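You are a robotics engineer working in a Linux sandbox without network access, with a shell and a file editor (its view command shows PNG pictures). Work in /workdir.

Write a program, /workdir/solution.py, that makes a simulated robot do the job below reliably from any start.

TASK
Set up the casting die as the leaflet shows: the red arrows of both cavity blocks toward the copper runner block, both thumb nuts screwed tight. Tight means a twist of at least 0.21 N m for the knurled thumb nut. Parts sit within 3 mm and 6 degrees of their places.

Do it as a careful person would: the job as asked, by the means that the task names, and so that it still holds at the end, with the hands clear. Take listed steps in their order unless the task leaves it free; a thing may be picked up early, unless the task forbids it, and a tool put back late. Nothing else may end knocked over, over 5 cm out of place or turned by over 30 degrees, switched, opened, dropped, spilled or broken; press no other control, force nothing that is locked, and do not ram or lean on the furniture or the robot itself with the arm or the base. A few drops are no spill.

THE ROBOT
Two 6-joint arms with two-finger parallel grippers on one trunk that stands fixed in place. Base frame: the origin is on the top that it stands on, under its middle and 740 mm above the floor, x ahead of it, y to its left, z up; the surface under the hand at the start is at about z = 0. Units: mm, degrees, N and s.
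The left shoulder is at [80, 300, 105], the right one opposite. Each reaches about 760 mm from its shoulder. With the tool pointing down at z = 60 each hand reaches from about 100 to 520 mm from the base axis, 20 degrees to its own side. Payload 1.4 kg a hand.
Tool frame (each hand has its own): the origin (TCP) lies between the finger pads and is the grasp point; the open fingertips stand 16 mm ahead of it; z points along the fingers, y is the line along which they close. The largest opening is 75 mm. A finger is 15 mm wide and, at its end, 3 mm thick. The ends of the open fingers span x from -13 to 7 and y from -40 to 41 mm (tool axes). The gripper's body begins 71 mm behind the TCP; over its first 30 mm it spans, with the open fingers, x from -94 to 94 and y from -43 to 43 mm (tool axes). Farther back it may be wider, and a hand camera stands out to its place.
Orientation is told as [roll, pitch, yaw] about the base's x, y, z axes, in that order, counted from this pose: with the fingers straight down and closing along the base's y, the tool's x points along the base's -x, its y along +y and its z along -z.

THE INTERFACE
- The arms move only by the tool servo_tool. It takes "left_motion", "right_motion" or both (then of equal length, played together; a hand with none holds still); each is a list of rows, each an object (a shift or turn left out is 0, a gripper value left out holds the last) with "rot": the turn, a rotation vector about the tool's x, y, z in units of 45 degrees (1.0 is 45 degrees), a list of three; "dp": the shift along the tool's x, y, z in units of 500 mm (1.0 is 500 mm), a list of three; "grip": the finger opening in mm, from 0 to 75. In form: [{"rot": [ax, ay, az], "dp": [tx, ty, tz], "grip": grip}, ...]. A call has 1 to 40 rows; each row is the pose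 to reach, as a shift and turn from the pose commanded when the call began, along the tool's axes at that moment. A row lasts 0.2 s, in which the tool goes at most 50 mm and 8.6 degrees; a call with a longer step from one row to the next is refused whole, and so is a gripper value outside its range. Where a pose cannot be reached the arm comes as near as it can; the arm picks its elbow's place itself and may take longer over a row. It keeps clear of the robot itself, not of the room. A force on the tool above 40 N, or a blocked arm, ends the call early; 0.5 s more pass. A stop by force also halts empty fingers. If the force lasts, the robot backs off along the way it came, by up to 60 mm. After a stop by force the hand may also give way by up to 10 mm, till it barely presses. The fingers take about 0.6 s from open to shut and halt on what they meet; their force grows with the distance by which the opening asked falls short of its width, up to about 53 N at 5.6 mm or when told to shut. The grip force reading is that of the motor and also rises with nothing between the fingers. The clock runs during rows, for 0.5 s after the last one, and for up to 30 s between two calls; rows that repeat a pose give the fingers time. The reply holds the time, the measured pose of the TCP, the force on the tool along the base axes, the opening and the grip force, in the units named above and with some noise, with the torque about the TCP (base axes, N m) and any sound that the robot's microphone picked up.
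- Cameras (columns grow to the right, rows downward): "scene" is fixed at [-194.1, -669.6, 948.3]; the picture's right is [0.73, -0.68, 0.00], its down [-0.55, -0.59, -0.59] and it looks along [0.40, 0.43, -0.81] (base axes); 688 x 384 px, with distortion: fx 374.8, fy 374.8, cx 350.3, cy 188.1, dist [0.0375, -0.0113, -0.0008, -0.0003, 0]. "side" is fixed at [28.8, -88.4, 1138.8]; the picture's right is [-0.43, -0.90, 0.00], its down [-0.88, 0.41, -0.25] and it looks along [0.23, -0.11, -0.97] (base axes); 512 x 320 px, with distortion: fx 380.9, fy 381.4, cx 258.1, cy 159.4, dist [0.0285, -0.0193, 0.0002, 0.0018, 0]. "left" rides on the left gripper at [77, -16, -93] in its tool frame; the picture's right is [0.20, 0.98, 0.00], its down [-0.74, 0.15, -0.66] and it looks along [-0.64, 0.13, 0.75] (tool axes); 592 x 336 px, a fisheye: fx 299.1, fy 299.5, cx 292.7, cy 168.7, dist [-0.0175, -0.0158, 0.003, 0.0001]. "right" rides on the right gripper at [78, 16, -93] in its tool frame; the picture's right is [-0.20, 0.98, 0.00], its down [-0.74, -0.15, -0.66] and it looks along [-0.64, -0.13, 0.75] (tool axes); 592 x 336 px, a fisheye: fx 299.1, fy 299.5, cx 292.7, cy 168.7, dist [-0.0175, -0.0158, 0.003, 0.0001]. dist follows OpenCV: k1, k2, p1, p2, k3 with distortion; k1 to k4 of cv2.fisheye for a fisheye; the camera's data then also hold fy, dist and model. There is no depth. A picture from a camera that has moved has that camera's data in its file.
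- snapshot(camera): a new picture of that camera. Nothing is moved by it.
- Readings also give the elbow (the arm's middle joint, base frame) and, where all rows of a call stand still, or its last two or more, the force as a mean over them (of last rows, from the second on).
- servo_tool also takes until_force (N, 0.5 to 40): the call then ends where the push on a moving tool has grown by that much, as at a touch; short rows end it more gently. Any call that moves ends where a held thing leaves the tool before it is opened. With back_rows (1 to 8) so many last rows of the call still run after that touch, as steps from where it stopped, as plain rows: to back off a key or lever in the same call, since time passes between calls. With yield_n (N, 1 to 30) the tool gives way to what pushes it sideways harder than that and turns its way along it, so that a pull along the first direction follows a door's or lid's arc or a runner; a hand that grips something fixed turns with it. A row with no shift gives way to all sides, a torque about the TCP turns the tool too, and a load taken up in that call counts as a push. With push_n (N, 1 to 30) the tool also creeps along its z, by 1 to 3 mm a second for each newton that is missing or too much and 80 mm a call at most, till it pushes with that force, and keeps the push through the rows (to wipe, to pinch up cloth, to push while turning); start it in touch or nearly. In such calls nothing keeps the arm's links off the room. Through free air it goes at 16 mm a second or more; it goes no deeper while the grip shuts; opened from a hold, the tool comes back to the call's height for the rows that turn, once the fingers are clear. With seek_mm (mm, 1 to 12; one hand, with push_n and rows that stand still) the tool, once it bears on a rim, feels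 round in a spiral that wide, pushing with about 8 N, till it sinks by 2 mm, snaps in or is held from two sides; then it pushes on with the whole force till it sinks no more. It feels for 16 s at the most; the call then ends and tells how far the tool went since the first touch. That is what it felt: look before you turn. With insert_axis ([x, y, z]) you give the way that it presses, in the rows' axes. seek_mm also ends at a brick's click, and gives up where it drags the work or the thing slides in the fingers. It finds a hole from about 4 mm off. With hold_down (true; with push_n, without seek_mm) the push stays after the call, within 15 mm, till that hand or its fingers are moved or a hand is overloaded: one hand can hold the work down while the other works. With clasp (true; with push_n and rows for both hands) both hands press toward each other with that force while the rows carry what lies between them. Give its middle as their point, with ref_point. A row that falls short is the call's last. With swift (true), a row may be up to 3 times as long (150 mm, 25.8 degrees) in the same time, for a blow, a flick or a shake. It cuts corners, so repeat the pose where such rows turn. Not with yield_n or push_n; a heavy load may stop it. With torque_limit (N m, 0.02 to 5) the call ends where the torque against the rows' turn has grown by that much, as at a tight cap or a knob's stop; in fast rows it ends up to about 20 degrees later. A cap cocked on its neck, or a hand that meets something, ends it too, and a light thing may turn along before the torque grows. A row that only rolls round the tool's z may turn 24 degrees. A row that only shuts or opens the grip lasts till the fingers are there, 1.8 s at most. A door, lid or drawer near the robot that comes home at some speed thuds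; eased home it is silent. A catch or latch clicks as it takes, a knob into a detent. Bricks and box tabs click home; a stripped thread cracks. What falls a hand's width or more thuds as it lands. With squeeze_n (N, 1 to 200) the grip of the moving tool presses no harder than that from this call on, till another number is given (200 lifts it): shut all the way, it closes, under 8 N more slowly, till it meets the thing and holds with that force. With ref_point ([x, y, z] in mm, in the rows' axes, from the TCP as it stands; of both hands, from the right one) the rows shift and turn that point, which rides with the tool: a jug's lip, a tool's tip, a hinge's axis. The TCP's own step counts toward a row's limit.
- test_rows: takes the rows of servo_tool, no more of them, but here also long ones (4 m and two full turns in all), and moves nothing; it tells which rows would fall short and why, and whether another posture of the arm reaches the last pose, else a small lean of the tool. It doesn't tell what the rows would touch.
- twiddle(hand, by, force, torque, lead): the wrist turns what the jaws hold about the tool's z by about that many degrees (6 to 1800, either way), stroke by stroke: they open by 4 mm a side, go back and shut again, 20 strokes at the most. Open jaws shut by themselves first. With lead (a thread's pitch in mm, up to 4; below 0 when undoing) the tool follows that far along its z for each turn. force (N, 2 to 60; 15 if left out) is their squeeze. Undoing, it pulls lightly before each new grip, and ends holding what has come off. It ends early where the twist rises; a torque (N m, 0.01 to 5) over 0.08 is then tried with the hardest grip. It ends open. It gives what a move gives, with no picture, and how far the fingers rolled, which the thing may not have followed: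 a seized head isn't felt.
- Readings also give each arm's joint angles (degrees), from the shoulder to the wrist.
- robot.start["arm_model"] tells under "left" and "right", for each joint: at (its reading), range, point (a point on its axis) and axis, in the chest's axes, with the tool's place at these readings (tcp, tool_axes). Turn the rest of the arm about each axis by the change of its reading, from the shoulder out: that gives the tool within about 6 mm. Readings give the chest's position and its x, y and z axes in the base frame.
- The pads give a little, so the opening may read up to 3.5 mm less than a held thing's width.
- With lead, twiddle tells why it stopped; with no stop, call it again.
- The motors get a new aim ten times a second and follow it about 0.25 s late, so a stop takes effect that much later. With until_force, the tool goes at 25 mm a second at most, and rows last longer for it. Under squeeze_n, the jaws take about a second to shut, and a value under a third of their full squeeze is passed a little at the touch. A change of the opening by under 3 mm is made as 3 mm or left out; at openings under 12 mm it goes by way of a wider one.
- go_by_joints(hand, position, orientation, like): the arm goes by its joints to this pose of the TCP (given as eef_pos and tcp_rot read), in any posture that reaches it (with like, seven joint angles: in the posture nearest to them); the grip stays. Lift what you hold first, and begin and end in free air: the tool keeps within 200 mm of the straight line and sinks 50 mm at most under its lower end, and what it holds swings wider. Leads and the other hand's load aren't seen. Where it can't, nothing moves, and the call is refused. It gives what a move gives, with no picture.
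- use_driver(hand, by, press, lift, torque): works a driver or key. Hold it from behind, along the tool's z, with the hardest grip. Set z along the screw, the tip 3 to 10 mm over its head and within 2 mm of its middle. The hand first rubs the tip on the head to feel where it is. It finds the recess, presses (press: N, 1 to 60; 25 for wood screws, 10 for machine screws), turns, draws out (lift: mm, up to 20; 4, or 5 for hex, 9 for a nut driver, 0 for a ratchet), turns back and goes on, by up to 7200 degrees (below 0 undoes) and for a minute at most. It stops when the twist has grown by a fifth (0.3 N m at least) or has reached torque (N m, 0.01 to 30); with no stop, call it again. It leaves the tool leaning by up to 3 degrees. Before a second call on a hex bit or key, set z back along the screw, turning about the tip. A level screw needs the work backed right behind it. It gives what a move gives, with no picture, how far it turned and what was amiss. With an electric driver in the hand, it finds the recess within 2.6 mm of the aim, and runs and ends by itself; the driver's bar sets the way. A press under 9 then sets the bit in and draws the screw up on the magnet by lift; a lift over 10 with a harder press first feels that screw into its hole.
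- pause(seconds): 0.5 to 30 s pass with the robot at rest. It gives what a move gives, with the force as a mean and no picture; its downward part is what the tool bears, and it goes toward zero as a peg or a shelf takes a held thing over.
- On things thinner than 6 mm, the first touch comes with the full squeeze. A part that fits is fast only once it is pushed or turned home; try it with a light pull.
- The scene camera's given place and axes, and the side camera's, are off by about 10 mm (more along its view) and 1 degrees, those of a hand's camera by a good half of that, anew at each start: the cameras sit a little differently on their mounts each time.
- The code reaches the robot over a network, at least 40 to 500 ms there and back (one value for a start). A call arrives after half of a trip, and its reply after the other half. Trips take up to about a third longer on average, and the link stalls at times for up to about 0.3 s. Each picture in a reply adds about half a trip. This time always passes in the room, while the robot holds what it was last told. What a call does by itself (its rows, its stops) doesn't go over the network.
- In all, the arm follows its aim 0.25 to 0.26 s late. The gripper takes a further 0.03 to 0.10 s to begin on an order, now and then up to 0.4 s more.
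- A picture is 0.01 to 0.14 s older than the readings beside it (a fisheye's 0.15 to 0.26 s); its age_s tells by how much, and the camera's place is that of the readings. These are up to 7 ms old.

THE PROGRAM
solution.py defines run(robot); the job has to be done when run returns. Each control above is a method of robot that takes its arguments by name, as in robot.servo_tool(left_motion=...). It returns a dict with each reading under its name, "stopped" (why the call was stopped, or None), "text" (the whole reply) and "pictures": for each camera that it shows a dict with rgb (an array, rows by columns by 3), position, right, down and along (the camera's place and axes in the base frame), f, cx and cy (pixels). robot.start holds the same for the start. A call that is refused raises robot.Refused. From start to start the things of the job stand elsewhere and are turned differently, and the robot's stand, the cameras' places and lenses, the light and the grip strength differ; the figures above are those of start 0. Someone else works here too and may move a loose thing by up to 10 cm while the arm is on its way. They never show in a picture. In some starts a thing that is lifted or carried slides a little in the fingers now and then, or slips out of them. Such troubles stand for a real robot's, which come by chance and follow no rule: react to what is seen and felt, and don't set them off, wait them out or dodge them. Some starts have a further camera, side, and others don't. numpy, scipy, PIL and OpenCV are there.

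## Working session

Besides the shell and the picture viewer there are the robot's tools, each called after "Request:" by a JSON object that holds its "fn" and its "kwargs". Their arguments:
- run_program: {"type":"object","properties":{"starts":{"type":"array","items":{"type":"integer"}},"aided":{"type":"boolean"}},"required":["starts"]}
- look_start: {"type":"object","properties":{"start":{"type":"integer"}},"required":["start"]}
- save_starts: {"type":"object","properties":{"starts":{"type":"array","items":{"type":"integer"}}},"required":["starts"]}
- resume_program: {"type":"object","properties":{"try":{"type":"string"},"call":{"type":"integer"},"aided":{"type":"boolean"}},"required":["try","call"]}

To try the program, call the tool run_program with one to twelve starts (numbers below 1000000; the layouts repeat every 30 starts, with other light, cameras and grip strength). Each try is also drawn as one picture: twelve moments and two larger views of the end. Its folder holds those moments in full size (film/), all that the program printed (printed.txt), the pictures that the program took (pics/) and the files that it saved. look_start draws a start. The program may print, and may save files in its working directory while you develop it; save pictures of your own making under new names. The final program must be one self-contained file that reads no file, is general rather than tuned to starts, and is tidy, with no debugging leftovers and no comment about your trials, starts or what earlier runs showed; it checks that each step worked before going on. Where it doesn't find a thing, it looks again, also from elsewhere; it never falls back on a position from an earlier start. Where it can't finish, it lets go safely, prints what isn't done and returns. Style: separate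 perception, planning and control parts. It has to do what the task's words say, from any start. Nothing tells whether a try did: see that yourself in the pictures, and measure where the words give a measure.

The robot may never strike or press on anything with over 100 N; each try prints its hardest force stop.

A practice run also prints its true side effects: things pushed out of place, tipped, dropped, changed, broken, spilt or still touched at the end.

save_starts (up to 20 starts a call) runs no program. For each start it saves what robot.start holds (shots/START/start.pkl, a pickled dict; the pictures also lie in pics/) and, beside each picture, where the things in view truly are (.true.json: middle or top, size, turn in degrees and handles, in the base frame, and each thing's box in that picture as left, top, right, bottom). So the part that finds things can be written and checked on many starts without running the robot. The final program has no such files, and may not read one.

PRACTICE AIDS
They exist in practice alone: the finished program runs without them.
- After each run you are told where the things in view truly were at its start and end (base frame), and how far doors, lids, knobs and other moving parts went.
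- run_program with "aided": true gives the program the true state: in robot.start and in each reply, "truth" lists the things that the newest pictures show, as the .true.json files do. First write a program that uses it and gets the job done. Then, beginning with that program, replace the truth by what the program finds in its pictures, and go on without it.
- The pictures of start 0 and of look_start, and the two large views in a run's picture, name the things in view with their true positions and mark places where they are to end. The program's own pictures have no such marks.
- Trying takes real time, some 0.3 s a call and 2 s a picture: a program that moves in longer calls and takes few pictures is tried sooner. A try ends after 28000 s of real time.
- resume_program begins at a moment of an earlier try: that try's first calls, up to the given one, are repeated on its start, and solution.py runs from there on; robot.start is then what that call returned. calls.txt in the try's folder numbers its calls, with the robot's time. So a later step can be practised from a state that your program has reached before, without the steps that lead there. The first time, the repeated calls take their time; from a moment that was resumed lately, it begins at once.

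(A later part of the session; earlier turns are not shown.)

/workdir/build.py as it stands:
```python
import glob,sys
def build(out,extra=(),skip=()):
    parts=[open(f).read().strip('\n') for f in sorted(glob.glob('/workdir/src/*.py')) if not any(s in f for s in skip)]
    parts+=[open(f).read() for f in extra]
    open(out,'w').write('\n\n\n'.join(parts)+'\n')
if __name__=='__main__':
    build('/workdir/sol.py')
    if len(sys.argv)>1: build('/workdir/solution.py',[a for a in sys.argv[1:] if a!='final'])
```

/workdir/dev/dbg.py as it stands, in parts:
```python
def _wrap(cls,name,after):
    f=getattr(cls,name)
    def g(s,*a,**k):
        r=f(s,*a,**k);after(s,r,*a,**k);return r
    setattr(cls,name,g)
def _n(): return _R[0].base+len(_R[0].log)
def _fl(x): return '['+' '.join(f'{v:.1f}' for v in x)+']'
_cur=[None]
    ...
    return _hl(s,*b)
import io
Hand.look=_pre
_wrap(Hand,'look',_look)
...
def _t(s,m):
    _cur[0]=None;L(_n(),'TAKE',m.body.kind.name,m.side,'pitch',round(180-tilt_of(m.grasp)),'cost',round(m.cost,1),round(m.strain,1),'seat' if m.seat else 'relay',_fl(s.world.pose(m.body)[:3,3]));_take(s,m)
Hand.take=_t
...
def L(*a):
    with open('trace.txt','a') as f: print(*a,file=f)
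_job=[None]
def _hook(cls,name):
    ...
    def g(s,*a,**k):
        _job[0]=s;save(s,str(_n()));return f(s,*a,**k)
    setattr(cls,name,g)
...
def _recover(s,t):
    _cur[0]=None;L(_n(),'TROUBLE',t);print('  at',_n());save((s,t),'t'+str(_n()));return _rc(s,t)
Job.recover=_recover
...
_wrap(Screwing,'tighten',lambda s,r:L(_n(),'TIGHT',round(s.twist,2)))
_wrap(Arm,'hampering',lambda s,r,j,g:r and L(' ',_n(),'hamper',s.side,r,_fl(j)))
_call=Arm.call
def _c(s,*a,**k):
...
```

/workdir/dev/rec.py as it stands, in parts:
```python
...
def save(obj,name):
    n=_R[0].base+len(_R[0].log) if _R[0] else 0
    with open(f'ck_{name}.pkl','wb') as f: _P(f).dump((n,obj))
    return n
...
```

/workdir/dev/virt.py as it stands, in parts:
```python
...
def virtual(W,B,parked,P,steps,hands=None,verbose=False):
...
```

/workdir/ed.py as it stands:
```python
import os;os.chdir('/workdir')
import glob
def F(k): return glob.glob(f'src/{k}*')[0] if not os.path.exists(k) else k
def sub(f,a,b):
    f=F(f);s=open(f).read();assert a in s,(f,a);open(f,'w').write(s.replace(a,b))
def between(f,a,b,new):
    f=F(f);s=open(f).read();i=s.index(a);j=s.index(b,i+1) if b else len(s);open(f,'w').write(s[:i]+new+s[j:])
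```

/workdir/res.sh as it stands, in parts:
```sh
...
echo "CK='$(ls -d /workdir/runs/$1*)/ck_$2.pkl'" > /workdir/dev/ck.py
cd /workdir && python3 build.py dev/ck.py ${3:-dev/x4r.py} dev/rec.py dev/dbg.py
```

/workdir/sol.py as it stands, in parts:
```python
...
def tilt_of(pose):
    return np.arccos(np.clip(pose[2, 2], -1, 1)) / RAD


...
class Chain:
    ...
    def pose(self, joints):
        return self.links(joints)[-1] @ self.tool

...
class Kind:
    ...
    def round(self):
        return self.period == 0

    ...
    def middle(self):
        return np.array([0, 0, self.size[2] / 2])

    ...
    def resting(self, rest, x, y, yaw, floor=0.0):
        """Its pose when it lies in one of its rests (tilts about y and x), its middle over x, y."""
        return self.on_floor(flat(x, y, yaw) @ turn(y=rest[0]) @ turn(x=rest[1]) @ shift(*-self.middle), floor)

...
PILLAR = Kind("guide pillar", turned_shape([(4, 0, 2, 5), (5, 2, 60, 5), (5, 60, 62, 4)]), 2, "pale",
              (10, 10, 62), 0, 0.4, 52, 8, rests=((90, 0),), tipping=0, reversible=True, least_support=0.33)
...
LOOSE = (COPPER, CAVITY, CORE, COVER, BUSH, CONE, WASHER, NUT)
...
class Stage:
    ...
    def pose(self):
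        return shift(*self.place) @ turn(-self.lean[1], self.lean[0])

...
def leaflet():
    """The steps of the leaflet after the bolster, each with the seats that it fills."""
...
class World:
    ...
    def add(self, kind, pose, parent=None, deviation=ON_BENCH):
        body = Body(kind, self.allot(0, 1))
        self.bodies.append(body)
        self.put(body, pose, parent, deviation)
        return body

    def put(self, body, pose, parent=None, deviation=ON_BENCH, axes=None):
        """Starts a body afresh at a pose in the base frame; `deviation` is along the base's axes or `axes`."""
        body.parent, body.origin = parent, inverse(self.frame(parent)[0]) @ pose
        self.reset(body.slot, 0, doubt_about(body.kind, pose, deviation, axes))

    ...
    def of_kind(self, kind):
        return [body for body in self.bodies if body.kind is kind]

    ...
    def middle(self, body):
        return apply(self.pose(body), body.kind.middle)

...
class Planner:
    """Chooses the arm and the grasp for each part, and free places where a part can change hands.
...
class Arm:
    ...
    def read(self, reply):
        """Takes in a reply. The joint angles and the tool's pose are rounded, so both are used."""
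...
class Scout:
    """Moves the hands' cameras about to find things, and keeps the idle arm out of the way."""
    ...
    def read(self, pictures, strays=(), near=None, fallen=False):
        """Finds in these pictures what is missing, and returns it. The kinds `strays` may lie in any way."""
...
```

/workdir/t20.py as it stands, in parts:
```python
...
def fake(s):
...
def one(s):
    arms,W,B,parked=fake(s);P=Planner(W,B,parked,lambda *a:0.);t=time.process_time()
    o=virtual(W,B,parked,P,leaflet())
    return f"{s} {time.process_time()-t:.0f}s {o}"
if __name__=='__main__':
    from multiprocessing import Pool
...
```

```bash
cd /workdir && export OMP_NUM_THREADS=1 OPENBLAS_NUM_THREADS=1 && cat > t64.py <<'EOF'
from t20 import *
def one(a):
    s,ki,rest,seed=a;k=(LOOSE+(PILLAR,))[ki];rng=np.random.default_rng(seed)
    arms,W,B,parked=fake(s);P=Planner(W,B,parked,lambda *a:0.)
    bs=W.of_kind(k)
    if not bs: return None
    b=bs[0]
    for o in bs[1:]: W.bodies.remove(o)
    m=W.middle(b);yaw=rng.uniform(0,360)
    xy=m[:2]+(rng.normal(0,8,2) if k is not PILLAR else (0,-55*np.sign(m[1])))
    W.put(b,k.resting(rest,*xy,yaw));steps=[x for x in leaflet() if x[0].kind is k];t=time.process_time()
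    return f"{s} {rest} {xy.round()} {yaw:.0f}: "+virtual(W,B,parked,P,steps,verbose=True)+f' {time.process_time()-t:.0f}s'
if __name__=='__main__':
    from multiprocessing import Pool
    rng=np.random.default_rng(int(sys.argv[1]));jobs=[]
    for ki,k in enumerate(LOOSE+(PILLAR,)):
        for rest in k.rests:
            if any(rest):
                for n in range(int(sys.argv[2])): jobs.append((int(rng.choice([1,4,5,7,11,13,19,20,21,24,27])),ki,rest,int(rng.integers(1e6))))
    for o in Pool(2).imap(one,jobs): print(o,flush=True)
EOF
timeout 570 python3 t64.py 0 2
```

```text
24 (0, 90) [430. 211.] 289: cop:lp30c8s4R0 cop:lp0c7s4 1s
13 (0, 90) [273. 577.] 182: cop:lp0c12s2R90 cop:lp30c7s4R0 cop:lp0c5s2 2s
7 (90, 0) [462. 615.] 243: cop:lp38c10s4R0 cop:lp0c4s2 1s
1 (90, 0) [491. 283.] 233: cop:lp38c10s5R0 cop:lp20c8s5 1s
4 (180, 0) [187. 180.] 26: cop:rp38c22s8R90 cop:lp30c10s4R0 cop:rp20c9s4 3s
20 (180, 0) [265. 638.] 326: cop:lp38c17s4R90 cop:lp38c9s4R0 cop:lp0c5s2 2s
13 (0, 90) [106. 500.] 213: cav:lp30c14s7R0 cav:lp0c7s5 1s
27 (0, 90) [109. 153.] 95: cav:lp30c15s7R0 cav:lp0c8s5 1s
19 (90, 0) [356. 239.] 36: cav:lp0c13s3R90 cav:lp30c9s5R0 cav:lp0c10s5 5s
19 (90, 0) [373. 241.] 284: cav:lp0c14s3R90 cav:lp30c9s5R0 cav:lp0c10s5 5s
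7 (180, 0) [245. 668.] 344: cav:lp30c23s6R90 cav:lp38c11s5R0 cav:lp0c7s5 3s
20 (180, 0) [370. 581.] 21: cav:lp38c26s5R90 cav:lp38c12s4R0 cav:lp0c7s5 4s
11 (0, -90) [512. 317.] 138: cav:lp30c11s4R0 cav:lp0c7s6 1s
19 (0, -90) [364. 235.] 231: cav:lp0c25s4R90 cav:lp30c16s5R0 cav:lp20c15s4R0 cav:lp0c9s5 5s
21 (-90, 0) [266. 262.] 80: cav:lp30c10s4R0 cav:lp0c9s5 1s
24 (-90, 0) [162.  19.] 210: cav:rp0c20s2R90 cav:lp38c14s8R0 cav:rp0c7s5 5s
1 (0, 90) [236. 362.] 196: cor:lp38c11s5R0 cor:lp0c5s3 2s
1 (0, 90) [239. 365.] 210: cor:lp38c10s4R0 cor:lp0c5s3 2s
1 (90, 0) [247. 347.] 181: cor:lp0c13s3R90 cor:lp38c8s4R0 cor:lp0c6s3 4s
13 (90, 0) [173. 192.] 150: cor:lp0c20s4R90 cor:lp38c13s9R0 cor:lp0c6s2 4s
11 (180, 0) [213.  80.] 268: cor:lp38c30s9R90 cor:lp30c14s7R0 cor:lp0c4s3 3s
1 (180, 0) [230. 353.] 172: cor:lp38c20s5R90 cor:lp38c10s4R0 cor:lp0c5s3 4s
1 (0, 90) [132. -87.] 207: cov:rp38c17s8R0 cov:rp0c5s2 1s
13 (0, 90) [412. 390.] 220: cov:lp38c12s5R0 cov:lp0c5s2 1s
5 (90, 0) [ 120. -105.] 344: cov:rp30c10s7R0 cov:rp0c5s2 1s
21 (90, 0) [372. 321.] 321: cov:lp30c7s4R0 cov:lp0c5s2 1s
13 (90, 0) [ 274. -343.] 1: bus:rp0c15s3R90 bus:rp30c11s6R0 bus:rp30c8s4 6s
21 (90, 0) [ 477. -458.] 343: bus:rp15c16s3R90 bus:rp30c8s4R0 bus:rp10c5s3 4s
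11 (60, 0) [ 440. -428.] 336: bus:rp0c10s7R0 bus:rp10c5s4 3s
27 (60, 0) [ 245. -224.] 291: bus:rp15c8s4R0 bus:rp10c6s4 4s
24 (180, 0) [ 195. -351.] 0: bus:rp45c28s7R90 bus:rp30c13s8R0 bus:rp0c4s3 6s
20 (180, 0) [424.  88.] 42: bus:lp45c24s6R90 bus:lp38c11s6R0 bus:lp0c4s2 6s
24 (90, 0) [ 403. -383.] 265: con:rp38c12s6R0 con:rp0c5s3 2s
19 (90, 0) [ 485. -295.] 310: con:rp8c16s3R90 con:rp38c9s5R0 con:rp10c6s4 5s
24 (59, 0) [ 408. -380.] 333: con:rp6c13s6R0 con:rp0c5s3 2s
11 (59, 0) [ 176. -265.] 154: con:rp18c17s5R0 con:rp10c6s4 4s
11 (180, 0) [ 169. -272.] 336: con:rp38c30s4R90 con:rp30c13s6R0 con:rp10c6s4 8s
20 (180, 0) [189.  -7.] 188: con:lp38c24s6R90 con:rp38c12s5R0 con:lp0c5s2 7s
1 (90, 0) [292. 303.] 63: was:lp30c10s5R0 was:lp0c6s3 6s
13 (90, 0) [190. 396.] 125: was:lp30c15s9R0 was:lp0c5s2 2s
20 (90, 0) [428. 675.] 257: nut:lp38c14s9R0 nut:lp0c5s2 1s
5 (90, 0) [246. -62.] 322: nut:rp38c14s8R0 nut:rp0c5s2 1s
20 (180, 0) [434. 675.] 345: nut:lp38c22s5R90 nut:lp30c10s6R0 nut:lp0c5s2 4s
13 (180, 0) [285. 331.] 162: nut:lp38c18s5R90 nut:lp30c9s6R0 nut:lp0c4s2 6s
21 (90, 0) [ 239. -311.] 323: pil:lp45c15s4 1s
7 (90, 0) [232.  20.] 61: pil:lp0c21s3R90 pil:lp30c13s5 3s
```

```bash
cd /workdir && python3 - <<'EOF'
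from ed import *
s=open('dev/dbg.py').read()
s=s.replace("import io\n","import io,re\n")
s=s.replace("_wrap(Arm,'hampering',lambda s,r,j,g:r and L(' ',_n(),'hamper',s.side,r,_fl(j)))\n","""_wrap(Hand,'put_down',lambda s,r,m:L(' ',_n(),'PUT',bool(r),_fl(m.goal[:3,3]),round(tilt_of(m.goal))))
def _found(s,r,p,strays=(),near=None,fallen=False):
    if strays: L(' ',_n(),'READ',len(p),fallen,[(b.kind.name,_fl(s.world.middle(b)),round(tilt_of(s.world.pose(b)))) for b in r])
_wrap(Scout,'read',_found)
_rf=Scout.refind
def _refind(s,b):
    _cur[0]=None;save((_job[0],b),'r'+str(_n()));return _rf(s,b)
Scout.refind=_refind
""")
s=s.replace("'pitch',round(180-tilt_of(m.grasp)),","'pitch',round(180-tilt_of(m.grasp)),'tilt',round(tilt_of(s.world.pose(m.body))),'ASKEW'*bool(m.askew),")
s=s.replace("_job[0]=s;save(s,str(_n()))","_job[0]=s;s.planner.known={};save(s,str(_n()))")
s=s.replace("print('  at',_n());","print('  at',_n());s.planner.known={};")
open('dev/dbg.py','w').write(s)
EOF
cat dev/rec.py; python3 build.py dev/rec.py dev/dbg.py && python3 -c "
import ast;ast.parse(open('solution.py').read())
import solution;print('ok')"; cat > lint.py <<'EOF'
import ast,builtins,sys,re
src=open('sol.py').read();t=ast.parse(src)
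defined=set(dir(builtins))
for n in ast.walk(t):
    if isinstance(n,(ast.FunctionDef,ast.ClassDef)): defined.add(n.name)
    elif isinstance(n,ast.Name) and isinstance(n.ctx,ast.Store): defined.add(n.id)
    elif isinstance(n,ast.arg): defined.add(n.arg)
    elif isinstance(n,ast.alias): defined.add((n.asname or n.name).split('.')[0])
    elif isinstance(n,ast.ExceptHandler) and n.name: defined.add(n.name)
used={n.id for n in ast.walk(t) if isinstance(n,ast.Name) and isinstance(n.ctx,ast.Load)}
print('undefined',used-defined)
attrs={n.attr for n in ast.walk(t) if isinstance(n,ast.Attribute) and isinstance(n.ctx,ast.Load)}
top={n.name for n in ast.walk(t) if isinstance(n,(ast.FunctionDef,ast.ClassDef))}|{x.id for n in t.body if isinstance(n,ast.Assign) for x in ast.walk(n) if isinstance(x,ast.Name) and isinstance(x.ctx,ast.Store)}|{(a.asname or a.name) for n in t.body if isinstance(n,(ast.Import,ast.ImportFrom)) for a in n.names}
print('unused',{x for x in top if x not in used and x not in attrs and not x.startswith('__')})
stored={n.attr for n in ast.walk(t) if isinstance(n,ast.Attribute) and isinstance(n.ctx,ast.Store)}
print('attrs never read',stored-attrs)
own=stored|top|{n.target.id for n in ast.walk(t) if isinstance(n,ast.AnnAssign)}|{x.id for c in ast.walk(t) if isinstance(c,ast.ClassDef) for n in c.body if isinstance(n,ast.Assign) for x in n.targets}
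print('foreign attrs',sorted({n.attr for n in ast.walk(t) if isinstance(n,ast.Attribute) and n.attr not in own and not (isinstance(n.value,ast.Name) and n.value.id in('np','cv2','itertools','Rotation'))}))
print('long',sum(len(l)>120 for l in src.split('\n')),'lines',src.count('\n'))
EOF
python3 lint.py
```

```text
import pickle as _pk, time as _tm, traceback as _tb, zlib as _zl, io as _io
np.set_printoptions(precision=2,suppress=True,linewidth=200)
class _Rec:
    def __init__(s,robot):
        s._r=robot;s.start=robot.start;s.Refused=robot.Refused;s.log=[];s.base=0
    def __getattr__(s,name):
        f=getattr(s._r,name)
        def g(**kw):
            try: o=f(**kw)
            except s.Refused as e:
                s.log.append((name,kw,str(e)));raise
            c=dict(o);c['pictures']={k:{a:(b if a!='rgb' else cv2.imencode('.png',b)[1]) for a,b in p.items()} for k,p in o.get('pictures',{}).items()}
            s.log.append((name,kw,c));return o
        return g
_R=[None]
class _P(_pk.Pickler):
    def persistent_id(s,o):
        if isinstance(o,_Rec): return ('robot',0)
        if isinstance(o,Picture): return ('none',0)
        if isinstance(o,Kind): return ('g',[k for k,v in globals().items() if v is o and k.isupper()][0])
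        if isinstance(o,type) and globals().get(o.__name__) is o and o.__module__==Kind.__module__: return ('g',o.__name__)
class _U(_pk.Unpickler):
    def persistent_load(s,p): return _R[0] if p[0]=='robot' else None if p[0]=='none' else globals()[p[1]]
def save(obj,name):
    n=_R[0].base+len(_R[0].log) if _R[0] else 0
    with open(f'ck_{name}.pkl','wb') as f: _P(f).dump((n,obj))
    return n
def restore(path):
    d=open(path,'rb').read();n,obj=_U(_io.BytesIO(d if d[0]==128 else _zl.decompress(d))).load()
    if _R[0]: _R[0].base=n
    return obj
def draw(hand,name,bodies,scale=2):
    p=hand.last;im=cv2.resize(p.rgb[...,::-1].astype(np.uint8),None,fx=scale,fy=scale,interpolation=cv2.INTER_CUBIC)
    for b in bodies:
        v=hand.world.view(hand.side,b)[0]
        if v[2,3]<10: continue
        for u in Edges(p,b.kind.shape,v,hand.eyes.blockers(p,v,b.kind,b)).pixels: cv2.circle(im,tuple(np.round(((u+.5)*scale-.5)*16).astype(int).tolist()),14,(0,255,0),-1,cv2.LINE_AA,4)
    cv2.imwrite(f'my_{name}.png',im)
_run=globals().get('run')
def run(robot):
    r=_R[0]=_Rec(robot);t=_tm.process_time()
    try: _run(r)
    except Exception: _tb.print_exc()
    finally:
        _pk.dump((robot.start,r.log),open('log.pkl','wb'));print('cpu',round(_tm.process_time()-t),'calls',r.base+len(r.log))
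ok
undefined set()
unused {'run'}
attrs never read {'force'}
foreign attrs ['Refused', 'T', 'any', 'append', 'argmax', 'argmin', 'as_euler', 'as_matrix', 'as_rotvec', 'astype', 'choice', 'cholesky', 'clip', 'contextmanager', 'copy', 'default_rng', 'equations', 'get', 'inv', 'items', 'join', 'lstsq', 'max', 'min', 'norm', 'normal', 'permutation', 'random', 'remove', 'reshape', 'simplices', 'snapshot', 'start', 'stop', 'sum', 'suppress', 'test_rows', 'tobytes', 'tolist', 'values', 'vertices']
long 43 lines 2899
```

Request:
{"fn": "run_program", "kwargs": {"starts": [63,66,74,80,87,70,83,94,60,62,72,75], "aided": true}}

```text
start 63: the program ran to its end; ended at 2357 s after 2599 calls; force stops 0; side effects: none; picture: runs/043_start63/film.png
truly, at the start (base frame, mm): copper runner block middle [229.0, 85.0, 19.0], turned -97.0 degrees; cavity block middle [334.0, 72.0, 10.0], turned -138.0 degrees; slot core middle [530.0, 162.0, 10.0], turned -121.0 degrees; cover block middle [92.0, -125.0, 6.0], turned 41.0 degrees; thick washer middle [416.0, 24.0, 6.0], turned -97.0 degrees; cavity block middle [250.0, -441.0, 10.0], turned 172.0 degrees; slot core middle [251.0, -697.0, 10.0], turned -87.0 degrees; cover block middle [183.0, -237.0, 6.0], turned -110.0 degrees; thick washer middle [328.0, -406.0, 6.0], turned 5.0 degrees; guide pillar middle [128.0, -566.0, 35.0], turned -107.0 degrees; guide pillar middle [175.0, -581.0, 35.0], turned -107.0 degrees; clamp plate middle [464.0, -191.0, 6.0], turned -88.0 degrees; sprue bush middle [230.0, -653.0, 14.0], turned -17.0 degrees; pouring cone middle [189.0, -538.0, 19.0], turned 144.0 degrees; knurled thumb nut middle [198.0, 7.0, 7.0], turned 73.0 degrees; knurled thumb nut middle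 [368.0, -544.0, 7.0], turned 139.0 degrees
truly, at the end (base frame, mm): copper runner block middle [285.0, -160.0, 29.0], turned -90.0 degrees; cavity block middle [285.0, -111.0, 26.0], turned -90.0 degrees; slot core middle [285.0, -111.0, 38.0], turned 90.0 degrees; cover block middle [284.0, -210.0, 42.0], turned 90.0 degrees; thick washer middle [285.0, -63.0, 66.0], turned 170.0 degrees; cavity block middle [285.0, -210.0, 26.0], turned 90.0 degrees; slot core middle [284.0, -210.0, 38.0], turned 90.0 degrees; cover block middle [285.0, -110.0, 42.0], turned -90.0 degrees; thick washer middle [285.0, -258.0, 66.0], turned 95.0 degrees; guide pillar middle [285.0, -280.0, 37.0], turned -76.0 degrees; clamp plate middle [284.0, -160.0, 54.0], turned -90.0 degrees; sprue bush middle [284.0, -160.0, 60.0], turned 110.0 degrees; pouring cone middle [284.0, -160.0, 82.0], turned -89.0 degrees; knurled thumb nut middle [285.0, -257.0, 79.0], turned 13.0 degrees; knurled thumb nut middle [285.0, -63.0, 79.0], turned -116.0 degrees; wooden pin stand middle [209.0, -592.0, 11.0], turned -108.0 degrees
The die is set up.
cpu 104 calls 2599

start 66: the program ran to its end; ended at 3469 s after 2283 calls; force stops 0; side effects: none; picture: runs/043_start66/film.png
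truly, at the start (base frame, mm): copper runner block middle [344.0, 334.0, 19.0], turned -2.0 degrees; cavity block middle [143.0, 120.0, 10.0], turned 85.0 degrees; slot core middle [547.0, 302.0, 10.0], turned 1.0 degrees; cover block middle [186.0, 244.0, 6.0], turned 108.0 degrees; thick washer middle [325.0, 449.0, 6.0], turned -119.0 degrees; cavity block middle [437.0, -224.0, 10.0], turned -39.0 degrees; slot core middle [185.0, -40.0, 10.0], turned -36.0 degrees; cover block middle [261.0, -173.0, 6.0], turned -28.0 degrees; thick washer middle [354.0, -217.0, 6.0], turned 162.0 degrees; guide pillar middle [222.0, -409.0, 35.0], turned -86.0 degrees; guide pillar middle [272.0, -405.0, 35.0], turned -86.0 degrees; clamp plate middle [428.0, 95.0, 6.0], turned -107.0 degrees; sprue bush middle [503.0, -334.0, 12.0], turned -23.0 degrees; pouring cone middle [404.0, -26.0, 30.0], turned -164.0 degrees; knurled thumb nut middle [408.0, 282.0, 7.0], turned 128.0 degrees; knurled thumb nut middle [155.0, -228.0, 7.0], turned -177.0 degrees
truly, at the end (base frame, mm): copper runner block middle [285.0, 40.0, 29.0], turned -90.0 degrees; cavity block middle [285.0, 89.0, 26.0], turned -90.0 degrees; cover block middle [285.0, 89.0, 42.0], turned 90.0 degrees; thick washer middle [285.0, 137.0, 66.0], turned 149.0 degrees; cavity block middle [285.0, -10.0, 26.0], turned 90.0 degrees; slot core middle [285.0, -10.0, 38.0], turned -90.0 degrees; cover block middle [286.0, -9.0, 42.0], turned 90.0 degrees; thick washer middle [285.0, -57.0, 66.0], turned 60.0 degrees; guide pillar middle [285.0, -80.0, 37.0], turned -149.0 degrees; guide pillar middle [285.0, 160.0, 37.0], turned -45.0 degrees; clamp plate middle [284.0, 40.0, 54.0], turned -90.0 degrees; sprue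 bush middle [284.0, 40.0, 60.0], turned 38.0 degrees; pouring cone middle [283.0, 40.0, 82.0], turned -131.0 degrees; knurled thumb nut middle [285.0, 137.0, 79.0], turned 53.0 degrees; knurled thumb nut middle [285.0, -57.0, 79.0], turned 102.0 degrees; wooden pin stand middle [306.0, -403.0, 11.0], turned -86.0 degrees
The die is set up.
cpu 105 calls 2283

start 74: the program ran to its end; ended at 2578 s after 2540 calls; force stops 0; side effects: none; picture: runs/043_start74/film.png
truly, at the start (base frame, mm): copper runner block middle [188.0, -126.0, 19.0], turned 148.0 degrees; cavity block middle [90.0, 90.0, 10.0], turned 117.0 degrees; slot core middle [467.0, -283.0, 10.0], turned 67.0 degrees; cover block middle [210.0, 22.0, 6.0], turned 107.0 degrees; thick washer middle [212.0, -53.0, 6.0], turned -11.0 degrees; cavity block middle [272.0, -478.0, 10.0], turned 36.0 degrees; slot core middle [430.0, -454.0, 10.0], turned -145.0 degrees; cover block middle [450.0, -747.0, 6.0], turned 165.0 degrees; thick washer middle [204.0, -474.0, 6.0], turned 179.0 degrees; guide pillar middle [245.0, -665.0, 35.0], turned -90.0 degrees; guide pillar middle [295.0, -665.0, 35.0], turned -90.0 degrees; clamp plate middle [393.0, -239.0, 6.0], turned -97.0 degrees; sprue bush middle [120.0, -566.0, 14.0], turned 11.0 degrees; pouring cone middle [268.0, -595.0, 18.0], turned -159.0 degrees; knurled thumb nut middle [343.0, 42.0, 7.0], turned 147.0 degrees; knurled thumb nut middle [111.0, -533.0, 7.0], turned 69.0 degrees
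truly, at the end (base frame, mm): copper runner block middle [285.0, -260.0, 29.0], turned 90.0 degrees; cavity block middle [285.0, -309.0, 26.0], turned 90.0 degrees; cover block middle [285.0, -210.0, 42.0], turned 90.0 degrees; thick washer middle [286.0, -163.0, 66.0], turned -10.0 degrees; cavity block middle [285.0, -211.0, 26.0], turned -90.0 degrees; slot core middle [285.0, -210.0, 38.0], turned -90.0 degrees; cover block middle [285.0, -309.0, 42.0], turned 90.0 degrees; thick washer middle [285.0, -358.0, 66.0], turned 165.0 degrees; guide pillar middle [285.0, -140.0, 37.0], turned 57.0 degrees; guide pillar middle [285.0, -380.0, 37.0], turned 121.0 degrees; clamp plate middle [285.0, -259.0, 54.0], turned -90.0 degrees; sprue bush middle [285.0, -259.0, 60.0], turned 120.0 degrees; pouring cone middle [285.0, -260.0, 82.0], turned -53.0 degrees; knurled thumb nut middle [285.0, -163.0, 79.0], turned 53.0 degrees; knurled thumb nut middle [285.0, -357.0, 79.0], turned 57.0 degrees; die bolster middle [285.0, -260.0, 45.0], turned -90.0 degrees
Trouble: the slot core isn't where it was
  at 786
Trouble: the thumb nut slipped out of the hand
  at 2124
The die is set up.
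cpu 117 calls 2540

start 80: the program ran to its end; ended at 2724 s after 2437 calls; force stops 0; side effects: none; picture: runs/043_start80/film.png
truly, at the start (base frame, mm): copper runner block middle [260.0, 644.0, 19.0], turned -127.0 degrees; cavity block middle [375.0, 577.0, 10.0], turned 48.0 degrees; slot core middle [44.0, 488.0, 10.0], turned 171.0 degrees; cover block middle [205.0, 499.0, 6.0], turned 97.0 degrees; thick washer middle [329.0, 419.0, 6.0], turned 105.0 degrees; cavity block middle [265.0, 17.0, 10.0], turned -2.0 degrees; slot core middle [138.0, 82.0, 10.0], turned -46.0 degrees; cover block middle [477.0, -31.0, 6.0], turned -48.0 degrees; thick washer middle [343.0, -69.0, 6.0], turned -145.0 degrees; guide pillar middle [296.0, -185.0, 35.0], turned -93.0 degrees; guide pillar middle [346.0, -188.0, 35.0], turned -93.0 degrees; clamp plate middle [392.0, 292.0, 6.0], turned 88.0 degrees; sprue bush middle [423.0, 91.0, 12.0], turned -149.0 degrees; pouring cone middle [183.0, -7.0, 18.0], turned -146.0 degrees; knurled thumb nut middle [425.0, 670.0, 7.0], turned 31.0 degrees; knurled thumb nut middle [357.0, 21.0, 7.0], turned -118.0 degrees
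truly, at the end (base frame, mm): copper runner block middle [285.0, 240.0, 29.0], turned 90.0 degrees; cavity block middle [285.0, 289.0, 26.0], turned -90.0 degrees; slot core middle [285.0, 289.0, 38.0], turned 90.0 degrees; cover block middle [284.0, 190.0, 42.0], turned -90.0 degrees; thick washer middle [285.0, 143.0, 66.0], turned 30.0 degrees; cavity block middle [285.0, 190.0, 26.0], turned 90.0 degrees; slot core middle [284.0, 190.0, 38.0], turned -90.0 degrees; cover block middle [285.0, 289.0, 42.0], turned -90.0 degrees; thick washer middle [285.0, 337.0, 66.0], turned 79.0 degrees; guide pillar middle [285.0, 360.0, 37.0], turned 59.0 degrees; guide pillar middle [285.0, 120.0, 37.0], turned -31.0 degrees; clamp plate middle [284.0, 240.0, 54.0], turned -90.0 degrees; sprue bush middle [285.0, 240.0, 60.0], turned -44.0 degrees; pouring cone middle [285.0, 240.0, 82.0], turned -86.0 degrees; knurled thumb nut middle [285.0, 337.0, 79.0], turned 147.0 degrees; knurled thumb nut middle [285.0, 143.0, 79.0], turned -88.0 degrees
The die is set up.
cpu 106 calls 2437

start 87: the program ran to its end; ended at 2525 s after 2366 calls; force stops 0; side effects: none; picture: runs/043_start87/film.png
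truly, at the start (base frame, mm): copper runner block middle [279.0, 397.0, 19.0], turned -141.0 degrees; cavity block middle [101.0, 144.0, 10.0], turned -78.0 degrees; slot core middle [374.0, 418.0, 10.0], turned -77.0 degrees; cover block middle [308.0, 236.0, 6.0], turned -97.0 degrees; thick washer middle [514.0, 417.0, 6.0], turned -114.0 degrees; cavity block middle [336.0, -289.0, 10.0], turned -160.0 degrees; slot core middle [192.0, -105.0, 10.0], turned 162.0 degrees; cover block middle [111.0, -146.0, 6.0], turned 87.0 degrees; thick washer middle [353.0, -447.0, 6.0], turned -171.0 degrees; guide pillar middle [252.0, -374.0, 35.0], turned -89.0 degrees; guide pillar middle [302.0, -372.0, 35.0], turned -89.0 degrees; clamp plate middle [385.0, 25.0, 6.0], turned 95.0 degrees; sprue bush middle [251.0, -214.0, 12.0], turned -39.0 degrees; pouring cone middle [342.0, -206.0, 18.0], turned -111.0 degrees; knurled thumb nut middle [405.0, 314.0, 7.0], turned -73.0 degrees; knurled thumb nut middle [496.0, -188.0, 7.0], turned 6.0 degrees
truly, at the end (base frame, mm): copper runner block middle [285.0, 40.0, 29.0], turned 90.0 degrees; cavity block middle [285.0, 89.0, 26.0], turned -90.0 degrees; slot core middle [285.0, 89.0, 38.0], turned -90.0 degrees; cover block middle [285.0, 89.0, 42.0], turned 90.0 degrees; thick washer middle [285.0, 137.0, 66.0], turned -83.0 degrees; cavity block middle [285.0, -9.0, 26.0], turned 90.0 degrees; slot core middle [284.0, -9.0, 38.0], turned -90.0 degrees; cover block middle [284.0, -9.0, 42.0], turned 90.0 degrees; thick washer middle [285.0, -57.0, 66.0], turned -169.0 degrees; clamp plate middle [284.0, 39.0, 54.0], turned 90.0 degrees; sprue bush middle [284.0, 39.0, 60.0], turned 113.0 degrees; pouring cone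 middle [284.0, 39.0, 82.0], turned -64.0 degrees; knurled thumb nut middle [285.0, 137.0, 79.0], turned 148.0 degrees; knurled thumb nut middle [285.0, -57.0, 79.0], turned 62.0 degrees; wooden pin stand middle [337.0, -372.0, 11.0], turned -88.0 degrees; trial shot middle [567.0, -390.0, 25.0], turned -98.0 degrees
Trouble: the copper runner block isn't where it was
  at 146
The die is set up.
cpu 108 calls 2366

start 70: the program ran to its end; ended at 329 s after 317 calls; force stops 0; side effects: sd runner is still touched; picture: runs/043_start70/film.png
truly, at the start (base frame, mm): copper runner block middle [296.0, 239.0, 19.0], turned 153.0 degrees; cavity block middle [145.0, 23.0, 10.0], turned 178.0 degrees; slot core middle [1.0, 225.0, 10.0], turned -59.0 degrees; cover block middle [349.0, 131.0, 6.0], turned 3.0 degrees; thick washer middle [215.0, 11.0, 6.0], turned -87.0 degrees; cavity block middle [369.0, -429.0, 10.0], turned 135.0 degrees; slot core middle [384.0, -300.0, 10.0], turned 82.0 degrees; cover block middle [8.0, -112.0, 6.0], turned 19.0 degrees; thick washer middle [28.0, -499.0, 6.0], turned 48.0 degrees; guide pillar middle [157.0, -630.0, 35.0], turned -76.0 degrees; guide pillar middle [206.0, -619.0, 35.0], turned -76.0 degrees; clamp plate middle [326.0, -88.0, 6.0], turned -90.0 degrees; sprue bush middle [258.0, -649.0, 12.0], turned 149.0 degrees; pouring cone middle [250.0, -441.0, 18.0], turned 82.0 degrees; knurled thumb nut middle [-63.0, -52.0, 7.0], turned 5.0 degrees; knurled thumb nut middle [310.0, -522.0, 7.0], turned -173.0 degrees
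truly, at the end (base frame, mm): copper runner block middle [188.0, -158.0, 64.0], turned -89.0 degrees; cavity block middle [145.0, 23.0, 10.0], turned 178.0 degrees; slot core middle [1.0, 225.0, 10.0], turned -59.0 degrees; cover block middle [349.0, 131.0, 6.0], turned 3.0 degrees; thick washer middle [215.0, 11.0, 6.0], turned -87.0 degrees; cavity block middle [369.0, -429.0, 10.0], turned 135.0 degrees; slot core middle [384.0, -300.0, 10.0], turned 82.0 degrees; cover block middle [8.0, -112.0, 6.0], turned 19.0 degrees; thick washer middle [28.0, -499.0, 6.0], turned 48.0 degrees; guide pillar middle [157.0, -630.0, 35.0], turned -76.0 degrees; guide pillar middle [206.0, -619.0, 35.0], turned -76.0 degrees; clamp plate middle [326.0, -88.0, 6.0], turned -90.0 degrees; sprue bush middle [258.0, -649.0, 12.0], turned 149.0 degrees; pouring cone middle [250.0, -441.0, 18.0], turned 82.0 degrees; knurled thumb nut middle [-63.0, -52.0, 7.0], turned 5.0 degrees; knurled thumb nut middle [310.0, -522.0, 7.0], turned -173.0 degrees
Trouble: the left arm fell short of a pose
  at 310
Trouble: the left arm fell short of a pose
  at 311
Trouble: the left arm fell short of a pose
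  at 312
Trouble: the left arm fell short of a pose
  at 313
Trouble: the left arm fell short of a pose
  at 314
Trouble: the left arm fell short of a pose
  at 315
Trouble: the left arm fell short of a pose
Stopped: the left arm fell short of a pose
Stopped: the left arm fell short of a pose
Not done: copper runner block not in place, cavity block not in place, cavity block not in place, slot core not in place, slot core not in place, cover block not in place, cover block not in place, guide pillar not in place, guide pillar not in place, clamp plate not in place, sprue bush not in place, pouring cone not in place, thick washer not in place, thick washer not in place, thumb nut not in place, thumb nut not in place, thumb nut not tight, thumb nut not tight
cpu 33 calls 317

start 83: the program ran to its end; ended at 1759 s after 1716 calls; force stops 0; side effects: none; picture: runs/043_start83/film.png
truly, at the start (base frame, mm): copper runner block middle [355.0, 391.0, 19.0], turned 2.0 degrees; cavity block middle [209.0, 206.0, 10.0], turned -115.0 degrees; slot core middle [-18.0, 93.0, 10.0], turned 107.0 degrees; cover block middle [339.0, 273.0, 6.0], turned 64.0 degrees; thick washer middle [129.0, 265.0, 6.0], turned 17.0 degrees; cavity block middle [121.0, -60.0, 10.0], turned 146.0 degrees; slot core middle [367.0, -239.0, 10.0], turned 136.0 degrees; cover block middle [-34.0, -363.0, 6.0], turned 97.0 degrees; thick washer middle [524.0, -247.0, 6.0], turned 25.0 degrees; guide pillar middle [250.0, -428.0, 35.0], turned -94.0 degrees; guide pillar middle [300.0, -431.0, 35.0], turned -94.0 degrees; clamp plate middle [366.0, -3.0, 6.0], turned -102.0 degrees; sprue bush middle [146.0, -224.0, 12.0], turned 11.0 degrees; pouring cone middle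 [345.0, -332.0, 18.0], turned -85.0 degrees; knurled thumb nut middle [157.0, 73.0, 7.0], turned -91.0 degrees; knurled thumb nut middle [90.0, -143.0, 7.0], turned 160.0 degrees
truly, at the end (base frame, mm): copper runner block middle [235.0, -10.0, 29.0], turned -90.0 degrees; cavity block middle [235.0, 39.0, 26.0], turned -90.0 degrees; slot core middle [235.0, 39.0, 38.0], turned 90.0 degrees; cover block middle [235.0, 40.0, 42.0], turned -90.0 degrees; thick washer middle [129.0, 265.0, 6.0], turned 17.0 degrees; cavity block middle [235.0, -60.0, 26.0], turned 90.0 degrees; slot core middle [234.0, -59.0, 38.0], turned -90.0 degrees; cover block middle [-34.0, -363.0, 6.0], turned 97.0 degrees; thick washer middle [524.0, -247.0, 6.0], turned 25.0 degrees; guide pillar middle [250.0, -428.0, 35.0], turned -94.0 degrees; guide pillar middle [300.0, -431.0, 35.0], turned -94.0 degrees; clamp plate middle [366.0, -3.0, 6.0], turned -102.0 degrees; sprue bush middle [146.0, -224.0, 12.0], turned 11.0 degrees; pouring cone middle [345.0, -332.0, 18.0], turned -85.0 degrees; knurled thumb nut middle [157.0, 73.0, 7.0], turned -91.0 degrees; knurled thumb nut middle [90.0, -143.0, 7.0], turned 160.0 degrees
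Trouble: the cavity block slipped out of the hand
  at 407
Trouble: the cavity block slipped out of the hand
  at 517
Trouble: the right arm would meet the robot itself
  at 1400
Trouble: there is no free way for the right arm
  at 1433
Trouble: the right arm would meet the robot itself
  at 1448
Trouble: there is no free way for the right arm
  at 1481
Trouble: the right arm would meet the robot itself
  at 1679
Trouble: the right arm would meet the robot itself
  at 1694
Trouble: the right arm would meet the robot itself
Stopped: the right arm would meet the robot itself
Not done: cover block not in place, guide pillar not in place, guide pillar not in place, clamp plate not in place, sprue bush not in place, pouring cone not in place, thick washer not in place, thick washer not in place, thumb nut not in place, thumb nut not in place, thumb nut not tight, thumb nut not tight
cpu 80 calls 1716

start 94: the program ran to its end; ended at 1947 s after 1591 calls; force stops 0; side effects: none; picture: runs/043_start94/film.png
truly, at the start (base frame, mm): copper runner block middle [188.0, 178.0, 19.0], turned -38.0 degrees; cavity block middle [324.0, 128.0, 10.0], turned 73.0 degrees; slot core middle [190.0, -60.0, 10.0], turned 144.0 degrees; cover block middle [242.0, 32.0, 6.0], turned -173.0 degrees; thick washer middle [166.0, 41.0, 6.0], turned 162.0 degrees; cavity block middle [393.0, -682.0, 10.0], turned 142.0 degrees; slot core middle [110.0, -154.0, 10.0], turned 140.0 degrees; cover block middle [143.0, -434.0, 6.0], turned -133.0 degrees; thick washer middle [111.0, -558.0, 6.0], turned 93.0 degrees; guide pillar middle [232.0, -567.0, 35.0], turned -91.0 degrees; guide pillar middle [282.0, -567.0, 35.0], turned -91.0 degrees; clamp plate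 middle [436.0, -173.0, 6.0], turned -88.0 degrees; sprue bush middle [395.0, -518.0, 12.0], turned 0.0 degrees; pouring cone middle [464.0, -279.0, 30.0], turned -109.0 degrees; knurled thumb nut middle [365.0, -199.0, 7.0], turned 173.0 degrees; knurled thumb nut middle [427.0, -403.0, 7.0], turned -70.0 degrees
truly, at the end (base frame, mm): copper runner block middle [285.0, -160.0, 29.0], turned -90.0 degrees; cavity block middle [285.0, -209.0, 26.0], turned 90.0 degrees; slot core middle [284.0, -210.0, 38.0], turned 90.0 degrees; cover block middle [285.0, -210.0, 42.0], turned -90.0 degrees; thick washer middle [166.0, 41.0, 6.0], turned 162.0 degrees; cavity block middle [285.0, -111.0, 26.0], turned -90.0 degrees; slot core middle [285.0, -111.0, 38.0], turned 90.0 degrees; cover block middle [285.0, -111.0, 42.0], turned 90.0 degrees; thick washer middle [111.0, -558.0, 6.0], turned 93.0 degrees; guide pillar middle [285.0, -40.0, 37.0], turned 45.0 degrees; guide pillar middle [285.0, -280.0, 37.0], turned -90.0 degrees; clamp plate middle [284.0, -160.0, 54.0], turned -90.0 degrees; sprue bush middle [284.0, -160.0, 60.0], turned 122.0 degrees; pouring cone middle [308.0, -266.0, 78.0], turned -111.0 degrees; knurled thumb nut middle [365.0, -199.0, 7.0], turned 173.0 degrees; knurled thumb nut middle [427.0, -403.0, 7.0], turned -70.0 degrees
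Trouble: the pouring cone isn't where it was
  at 1493
Trouble: the pouring cone isn't where it was
  at 1541
Trouble: the pouring cone isn't where it was
  at 1564
Trouble: the right arm fell short of a pose
  at 1587
Trouble: the right arm fell short of a pose
  at 1588
Trouble: the right arm fell short of a pose
  at 1589
Trouble: the right arm fell short of a pose
Stopped: the right arm fell short of a pose
Stopped: the right arm fell short of a pose
Not done: pouring cone not in place, thick washer not in place, thick washer not in place, thumb nut not in place, thumb nut not in place, thumb nut not tight, thumb nut not tight
cpu 81 calls 1591

start 60: the program ran to its end; ended at 2616 s after 2834 calls; force stops 0; side effects: none; picture: runs/043_start60/film.png
truly, at the start (base frame, mm): copper runner block middle [453.0, 148.0, 19.0], turned -128.0 degrees; cavity block middle [116.0, 35.0, 10.0], turned -134.0 degrees; slot core middle [176.0, -165.0, 10.0], turned 108.0 degrees; cover block middle [289.0, 75.0, 6.0], turned -130.0 degrees; thick washer middle [132.0, 109.0, 6.0], turned -5.0 degrees; cavity block middle [335.0, -363.0, 10.0], turned -98.0 degrees; slot core middle [179.0, -675.0, 10.0], turned 140.0 degrees; cover block middle [181.0, -315.0, 6.0], turned -87.0 degrees; thick washer middle [227.0, -579.0, 6.0], turned 31.0 degrees; guide pillar middle [125.0, -462.0, 35.0], turned -89.0 degrees; guide pillar middle [174.0, -462.0, 35.0], turned -89.0 degrees; clamp plate middle [435.0, -146.0, 6.0], turned -87.0 degrees; sprue bush middle [484.0, -377.0, 12.0], turned -4.0 degrees; pouring cone middle [387.0, -278.0, 18.0], turned 3.0 degrees; knurled thumb nut middle [122.0, -53.0, 7.0], turned 122.0 degrees; knurled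 thumb nut middle [293.0, -552.0, 7.0], turned -122.0 degrees
truly, at the end (base frame, mm): copper runner block middle [285.0, -160.0, 29.0], turned 90.0 degrees; cavity block middle [285.0, -110.0, 26.0], turned -90.0 degrees; slot core middle [284.0, -209.0, 38.0], turned 90.0 degrees; cover block middle [285.0, -111.0, 42.0], turned -90.0 degrees; thick washer middle [285.0, -63.0, 66.0], turned -77.0 degrees; cavity block middle [285.0, -210.0, 26.0], turned 90.0 degrees; slot core middle [285.0, -111.0, 38.0], turned -90.0 degrees; cover block middle [284.0, -209.0, 42.0], turned 90.0 degrees; thick washer middle [284.0, -257.0, 66.0], turned 150.0 degrees; guide pillar middle [285.0, -280.0, 37.0], turned -90.0 degrees; guide pillar middle [285.0, -40.0, 37.0], turned 45.0 degrees; clamp plate middle [284.0, -159.0, 54.0], turned -90.0 degrees; pouring cone middle [285.0, -160.0, 82.0], turned 34.0 degrees; knurled thumb nut middle [285.0, -257.0, 79.0], turned 131.0 degrees; knurled thumb nut middle [285.0, -63.0, 79.0], turned -46.0 degrees; wooden pin stand middle [210.0, -461.0, 11.0], turned -89.0 degrees
Trouble: the cover block isn't where it was
  at 1543
Trouble: the right hand doesn't get to the sprue bush
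  at 1995
The die is set up.
cpu 102 calls 2834

start 62: the program ran to its end; ended at 1231 s after 2593 calls; force stops 0; side effects: none; picture: runs/043_start62/film.png
truly, at the start (base frame, mm): copper runner block middle [504.0, 234.0, 19.0], turned 27.0 degrees; cavity block middle [284.0, 311.0, 10.0], turned -145.0 degrees; slot core middle [273.0, 43.0, 10.0], turned -86.0 degrees; cover block middle [94.0, -143.0, 6.0], turned -32.0 degrees; thick washer middle [227.0, 155.0, 6.0], turned 12.0 degrees; cavity block middle [322.0, -389.0, 10.0], turned -95.0 degrees; slot core middle [473.0, -343.0, 10.0], turned 92.0 degrees; cover block middle [435.0, -472.0, 6.0], turned -61.0 degrees; thick washer middle [370.0, -167.0, 6.0], turned -124.0 degrees; guide pillar middle [165.0, -594.0, 35.0], turned -64.0 degrees; guide pillar middle [210.0, -572.0, 35.0], turned -64.0 degrees; clamp plate middle [460.0, -124.0, 6.0], turned -90.0 degrees; sprue bush middle [494.0, -445.0, 12.0], turned -123.0 degrees; pouring cone middle [163.0, -428.0, 18.0], turned 131.0 degrees; knurled thumb nut middle [377.0, 128.0, 7.0], turned -141.0 degrees; knurled thumb nut middle [207.0, -213.0, 7.0], turned 171.0 degrees
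truly, at the end (base frame, mm): copper runner block middle [285.0, -160.0, 29.0], turned -90.0 degrees; cavity block middle [285.0, -111.0, 26.0], turned -90.0 degrees; slot core middle [284.0, -110.0, 38.0], turned -90.0 degrees; cover block middle [94.0, -143.0, 6.0], turned -32.0 degrees; thick washer middle [227.0, 155.0, 6.0], turned 12.0 degrees; cavity block middle [285.0, -209.0, 26.0], turned 90.0 degrees; slot core middle [285.0, -209.0, 38.0], turned -90.0 degrees; cover block middle [284.0, -110.0, 42.0], turned 90.0 degrees; thick washer middle [370.0, -167.0, 6.0], turned -124.0 degrees; guide pillar middle [165.0, -594.0, 35.0], turned -64.0 degrees; guide pillar middle [210.0, -572.0, 35.0], turned -64.0 degrees; clamp plate middle [460.0, -124.0, 6.0], turned -90.0 degrees; sprue bush middle [494.0, -445.0, 12.0], turned -123.0 degrees; pouring cone middle [163.0, -428.0, 18.0], turned 131.0 degrees; knurled thumb nut middle [377.0, 128.0, 7.0], turned -141.0 degrees; knurled thumb nut middle [207.0, -213.0, 7.0], turned 171.0 degrees
Trouble: the copper runner block isn't where it was
  at 507
Trouble: the right arm would meet the robot itself
  at 2392
Trouble: the right arm would meet the robot itself
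  at 2457
Trouble: the right arm would meet the robot itself
  at 2486
Trouble: the right arm would meet the robot itself
  at 2516
Trouble: the right arm fell short of a pose
  at 2526
Trouble: the right arm would meet the robot itself
  at 2545
Trouble: the right arm would meet the robot itself
Stopped: the right arm would meet the robot itself
Not done: cover block not in place, guide pillar not in place, guide pillar not in place, clamp plate not in place, sprue bush not in place, pouring cone not in place, thick washer not in place, thick washer not in place, thumb nut not in place, thumb nut not in place, thumb nut not tight, thumb nut not tight
cpu 64 calls 2593

start 72: the program ran to its end; ended at 2744 s after 2905 calls; force stops 0; side effects: none; picture: runs/043_start72/film.png
truly, at the start (base frame, mm): copper runner block middle [311.0, 314.0, 19.0], turned -144.0 degrees; cavity block middle [139.0, 401.0, 10.0], turned 31.0 degrees; slot core middle [464.0, -54.0, 10.0], turned 69.0 degrees; cover block middle [168.0, 69.0, 6.0], turned 119.0 degrees; thick washer middle [157.0, 210.0, 6.0], turned -168.0 degrees; cavity block middle [149.0, -56.0, 10.0], turned 62.0 degrees; slot core middle [571.0, -243.0, 10.0], turned 55.0 degrees; cover block middle [464.0, -382.0, 6.0], turned 167.0 degrees; thick washer middle [28.0, -140.0, 6.0], turned -86.0 degrees; guide pillar middle [203.0, -388.0, 35.0], turned -109.0 degrees; guide pillar middle [250.0, -404.0, 35.0], turned -109.0 degrees; clamp plate middle [397.0, -7.0, 6.0], turned -88.0 degrees; sprue bush middle [500.0, -274.0, 12.0], turned 174.0 degrees; pouring cone middle [247.0, -224.0, 18.0], turned -44.0 degrees; knurled thumb nut middle [379.0, 356.0, 7.0], turned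 -150.0 degrees; knurled thumb nut middle [372.0, -278.0, 7.0], turned -6.0 degrees
truly, at the end (base frame, mm): copper runner block middle [285.0, 40.0, 29.0], turned -90.0 degrees; cavity block middle [285.0, 90.0, 26.0], turned -90.0 degrees; slot core middle [285.0, 90.0, 38.0], turned 90.0 degrees; cover block middle [285.0, 90.0, 42.0], turned 90.0 degrees; thick washer middle [285.0, 137.0, 66.0], turned 137.0 degrees; cavity block middle [285.0, -9.0, 26.0], turned 90.0 degrees; slot core middle [285.0, -9.0, 38.0], turned 90.0 degrees; cover block middle [286.0, -9.0, 42.0], turned -90.0 degrees; thick washer middle [285.0, -56.0, 66.0], turned 169.0 degrees; clamp plate middle [284.0, 40.0, 54.0], turned -90.0 degrees; sprue bush middle [284.0, 40.0, 60.0], turned -132.0 degrees; pouring cone middle [285.0, 40.0, 82.0], turned -120.0 degrees; knurled thumb nut middle [285.0, 137.0, 79.0], turned 118.0 degrees; knurled thumb nut middle [285.0, -57.0, 79.0], turned 77.0 degrees; wooden pin stand middle [284.0, -415.0, 11.0], turned -109.0 degrees; trial shot middle [567.0, -390.0, 25.0], turned -98.0 degrees
Trouble: the cavity block isn't where it was
  at 876
The die is set up.
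cpu 112 calls 2905

start 75: the program ran to its end; ended at 2573 s after 2649 calls; force stops 0; side effects: none; picture: runs/043_start75/film.png
truly, at the start (base frame, mm): copper runner block middle [205.0, 105.0, 19.0], turned -137.0 degrees; cavity block middle [350.0, 99.0, 10.0], turned 20.0 degrees; slot core middle [322.0, 163.0, 10.0], turned 165.0 degrees; cover block middle [70.0, -97.0, 6.0], turned 109.0 degrees; thick washer middle [427.0, 230.0, 6.0], turned 154.0 degrees; cavity block middle [116.0, -466.0, 10.0], turned -174.0 degrees; slot core middle [438.0, -562.0, 10.0], turned -125.0 degrees; cover block middle [341.0, -450.0, 6.0], turned 62.0 degrees; thick washer middle [294.0, -667.0, 6.0], turned 30.0 degrees; guide pillar middle [230.0, -548.0, 35.0], turned -88.0 degrees; clamp plate middle [398.0, -250.0, 6.0], turned 79.0 degrees; sprue bush middle [423.0, -400.0, 12.0], turned -73.0 degrees; pouring cone middle [198.0, -439.0, 18.0], turned -168.0 degrees; knurled thumb nut middle [444.0, 84.0, 7.0], turned 132.0 degrees; knurled thumb nut middle [368.0, -648.0, 7.0], turned 59.0 degrees; die bolster middle [285.0, -160.0, 45.0], turned -90.0 degrees
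truly, at the end (base frame, mm): copper runner block middle [285.0, -160.0, 29.0], turned 90.0 degrees; cavity block middle [285.0, -110.0, 26.0], turned -90.0 degrees; slot core middle [284.0, -110.0, 38.0], turned 90.0 degrees; cover block middle [284.0, -110.0, 42.0], turned 90.0 degrees; thick washer middle [285.0, -63.0, 66.0], turned -165.0 degrees; cavity block middle [285.0, -209.0, 26.0], turned 90.0 degrees; slot core middle [285.0, -209.0, 38.0], turned -90.0 degrees; cover block middle [285.0, -209.0, 42.0], turned 90.0 degrees; thick washer middle [285.0, -257.0, 66.0], turned 60.0 degrees; guide pillar middle [285.0, -280.0, 37.0], turned -76.0 degrees; clamp plate middle [285.0, -159.0, 54.0], turned 90.0 degrees; sprue bush middle [284.0, -160.0, 60.0], turned -27.0 degrees; pouring cone middle [284.0, -160.0, 82.0], turned -92.0 degrees; knurled thumb nut middle [285.0, -63.0, 79.0], turned 88.0 degrees; knurled thumb nut middle [285.0, -257.0, 79.0], turned 24.0 degrees; wooden pin stand middle [265.0, -547.0, 11.0], turned -87.0 degrees
The die is set up.
cpu 100 calls 2649
```

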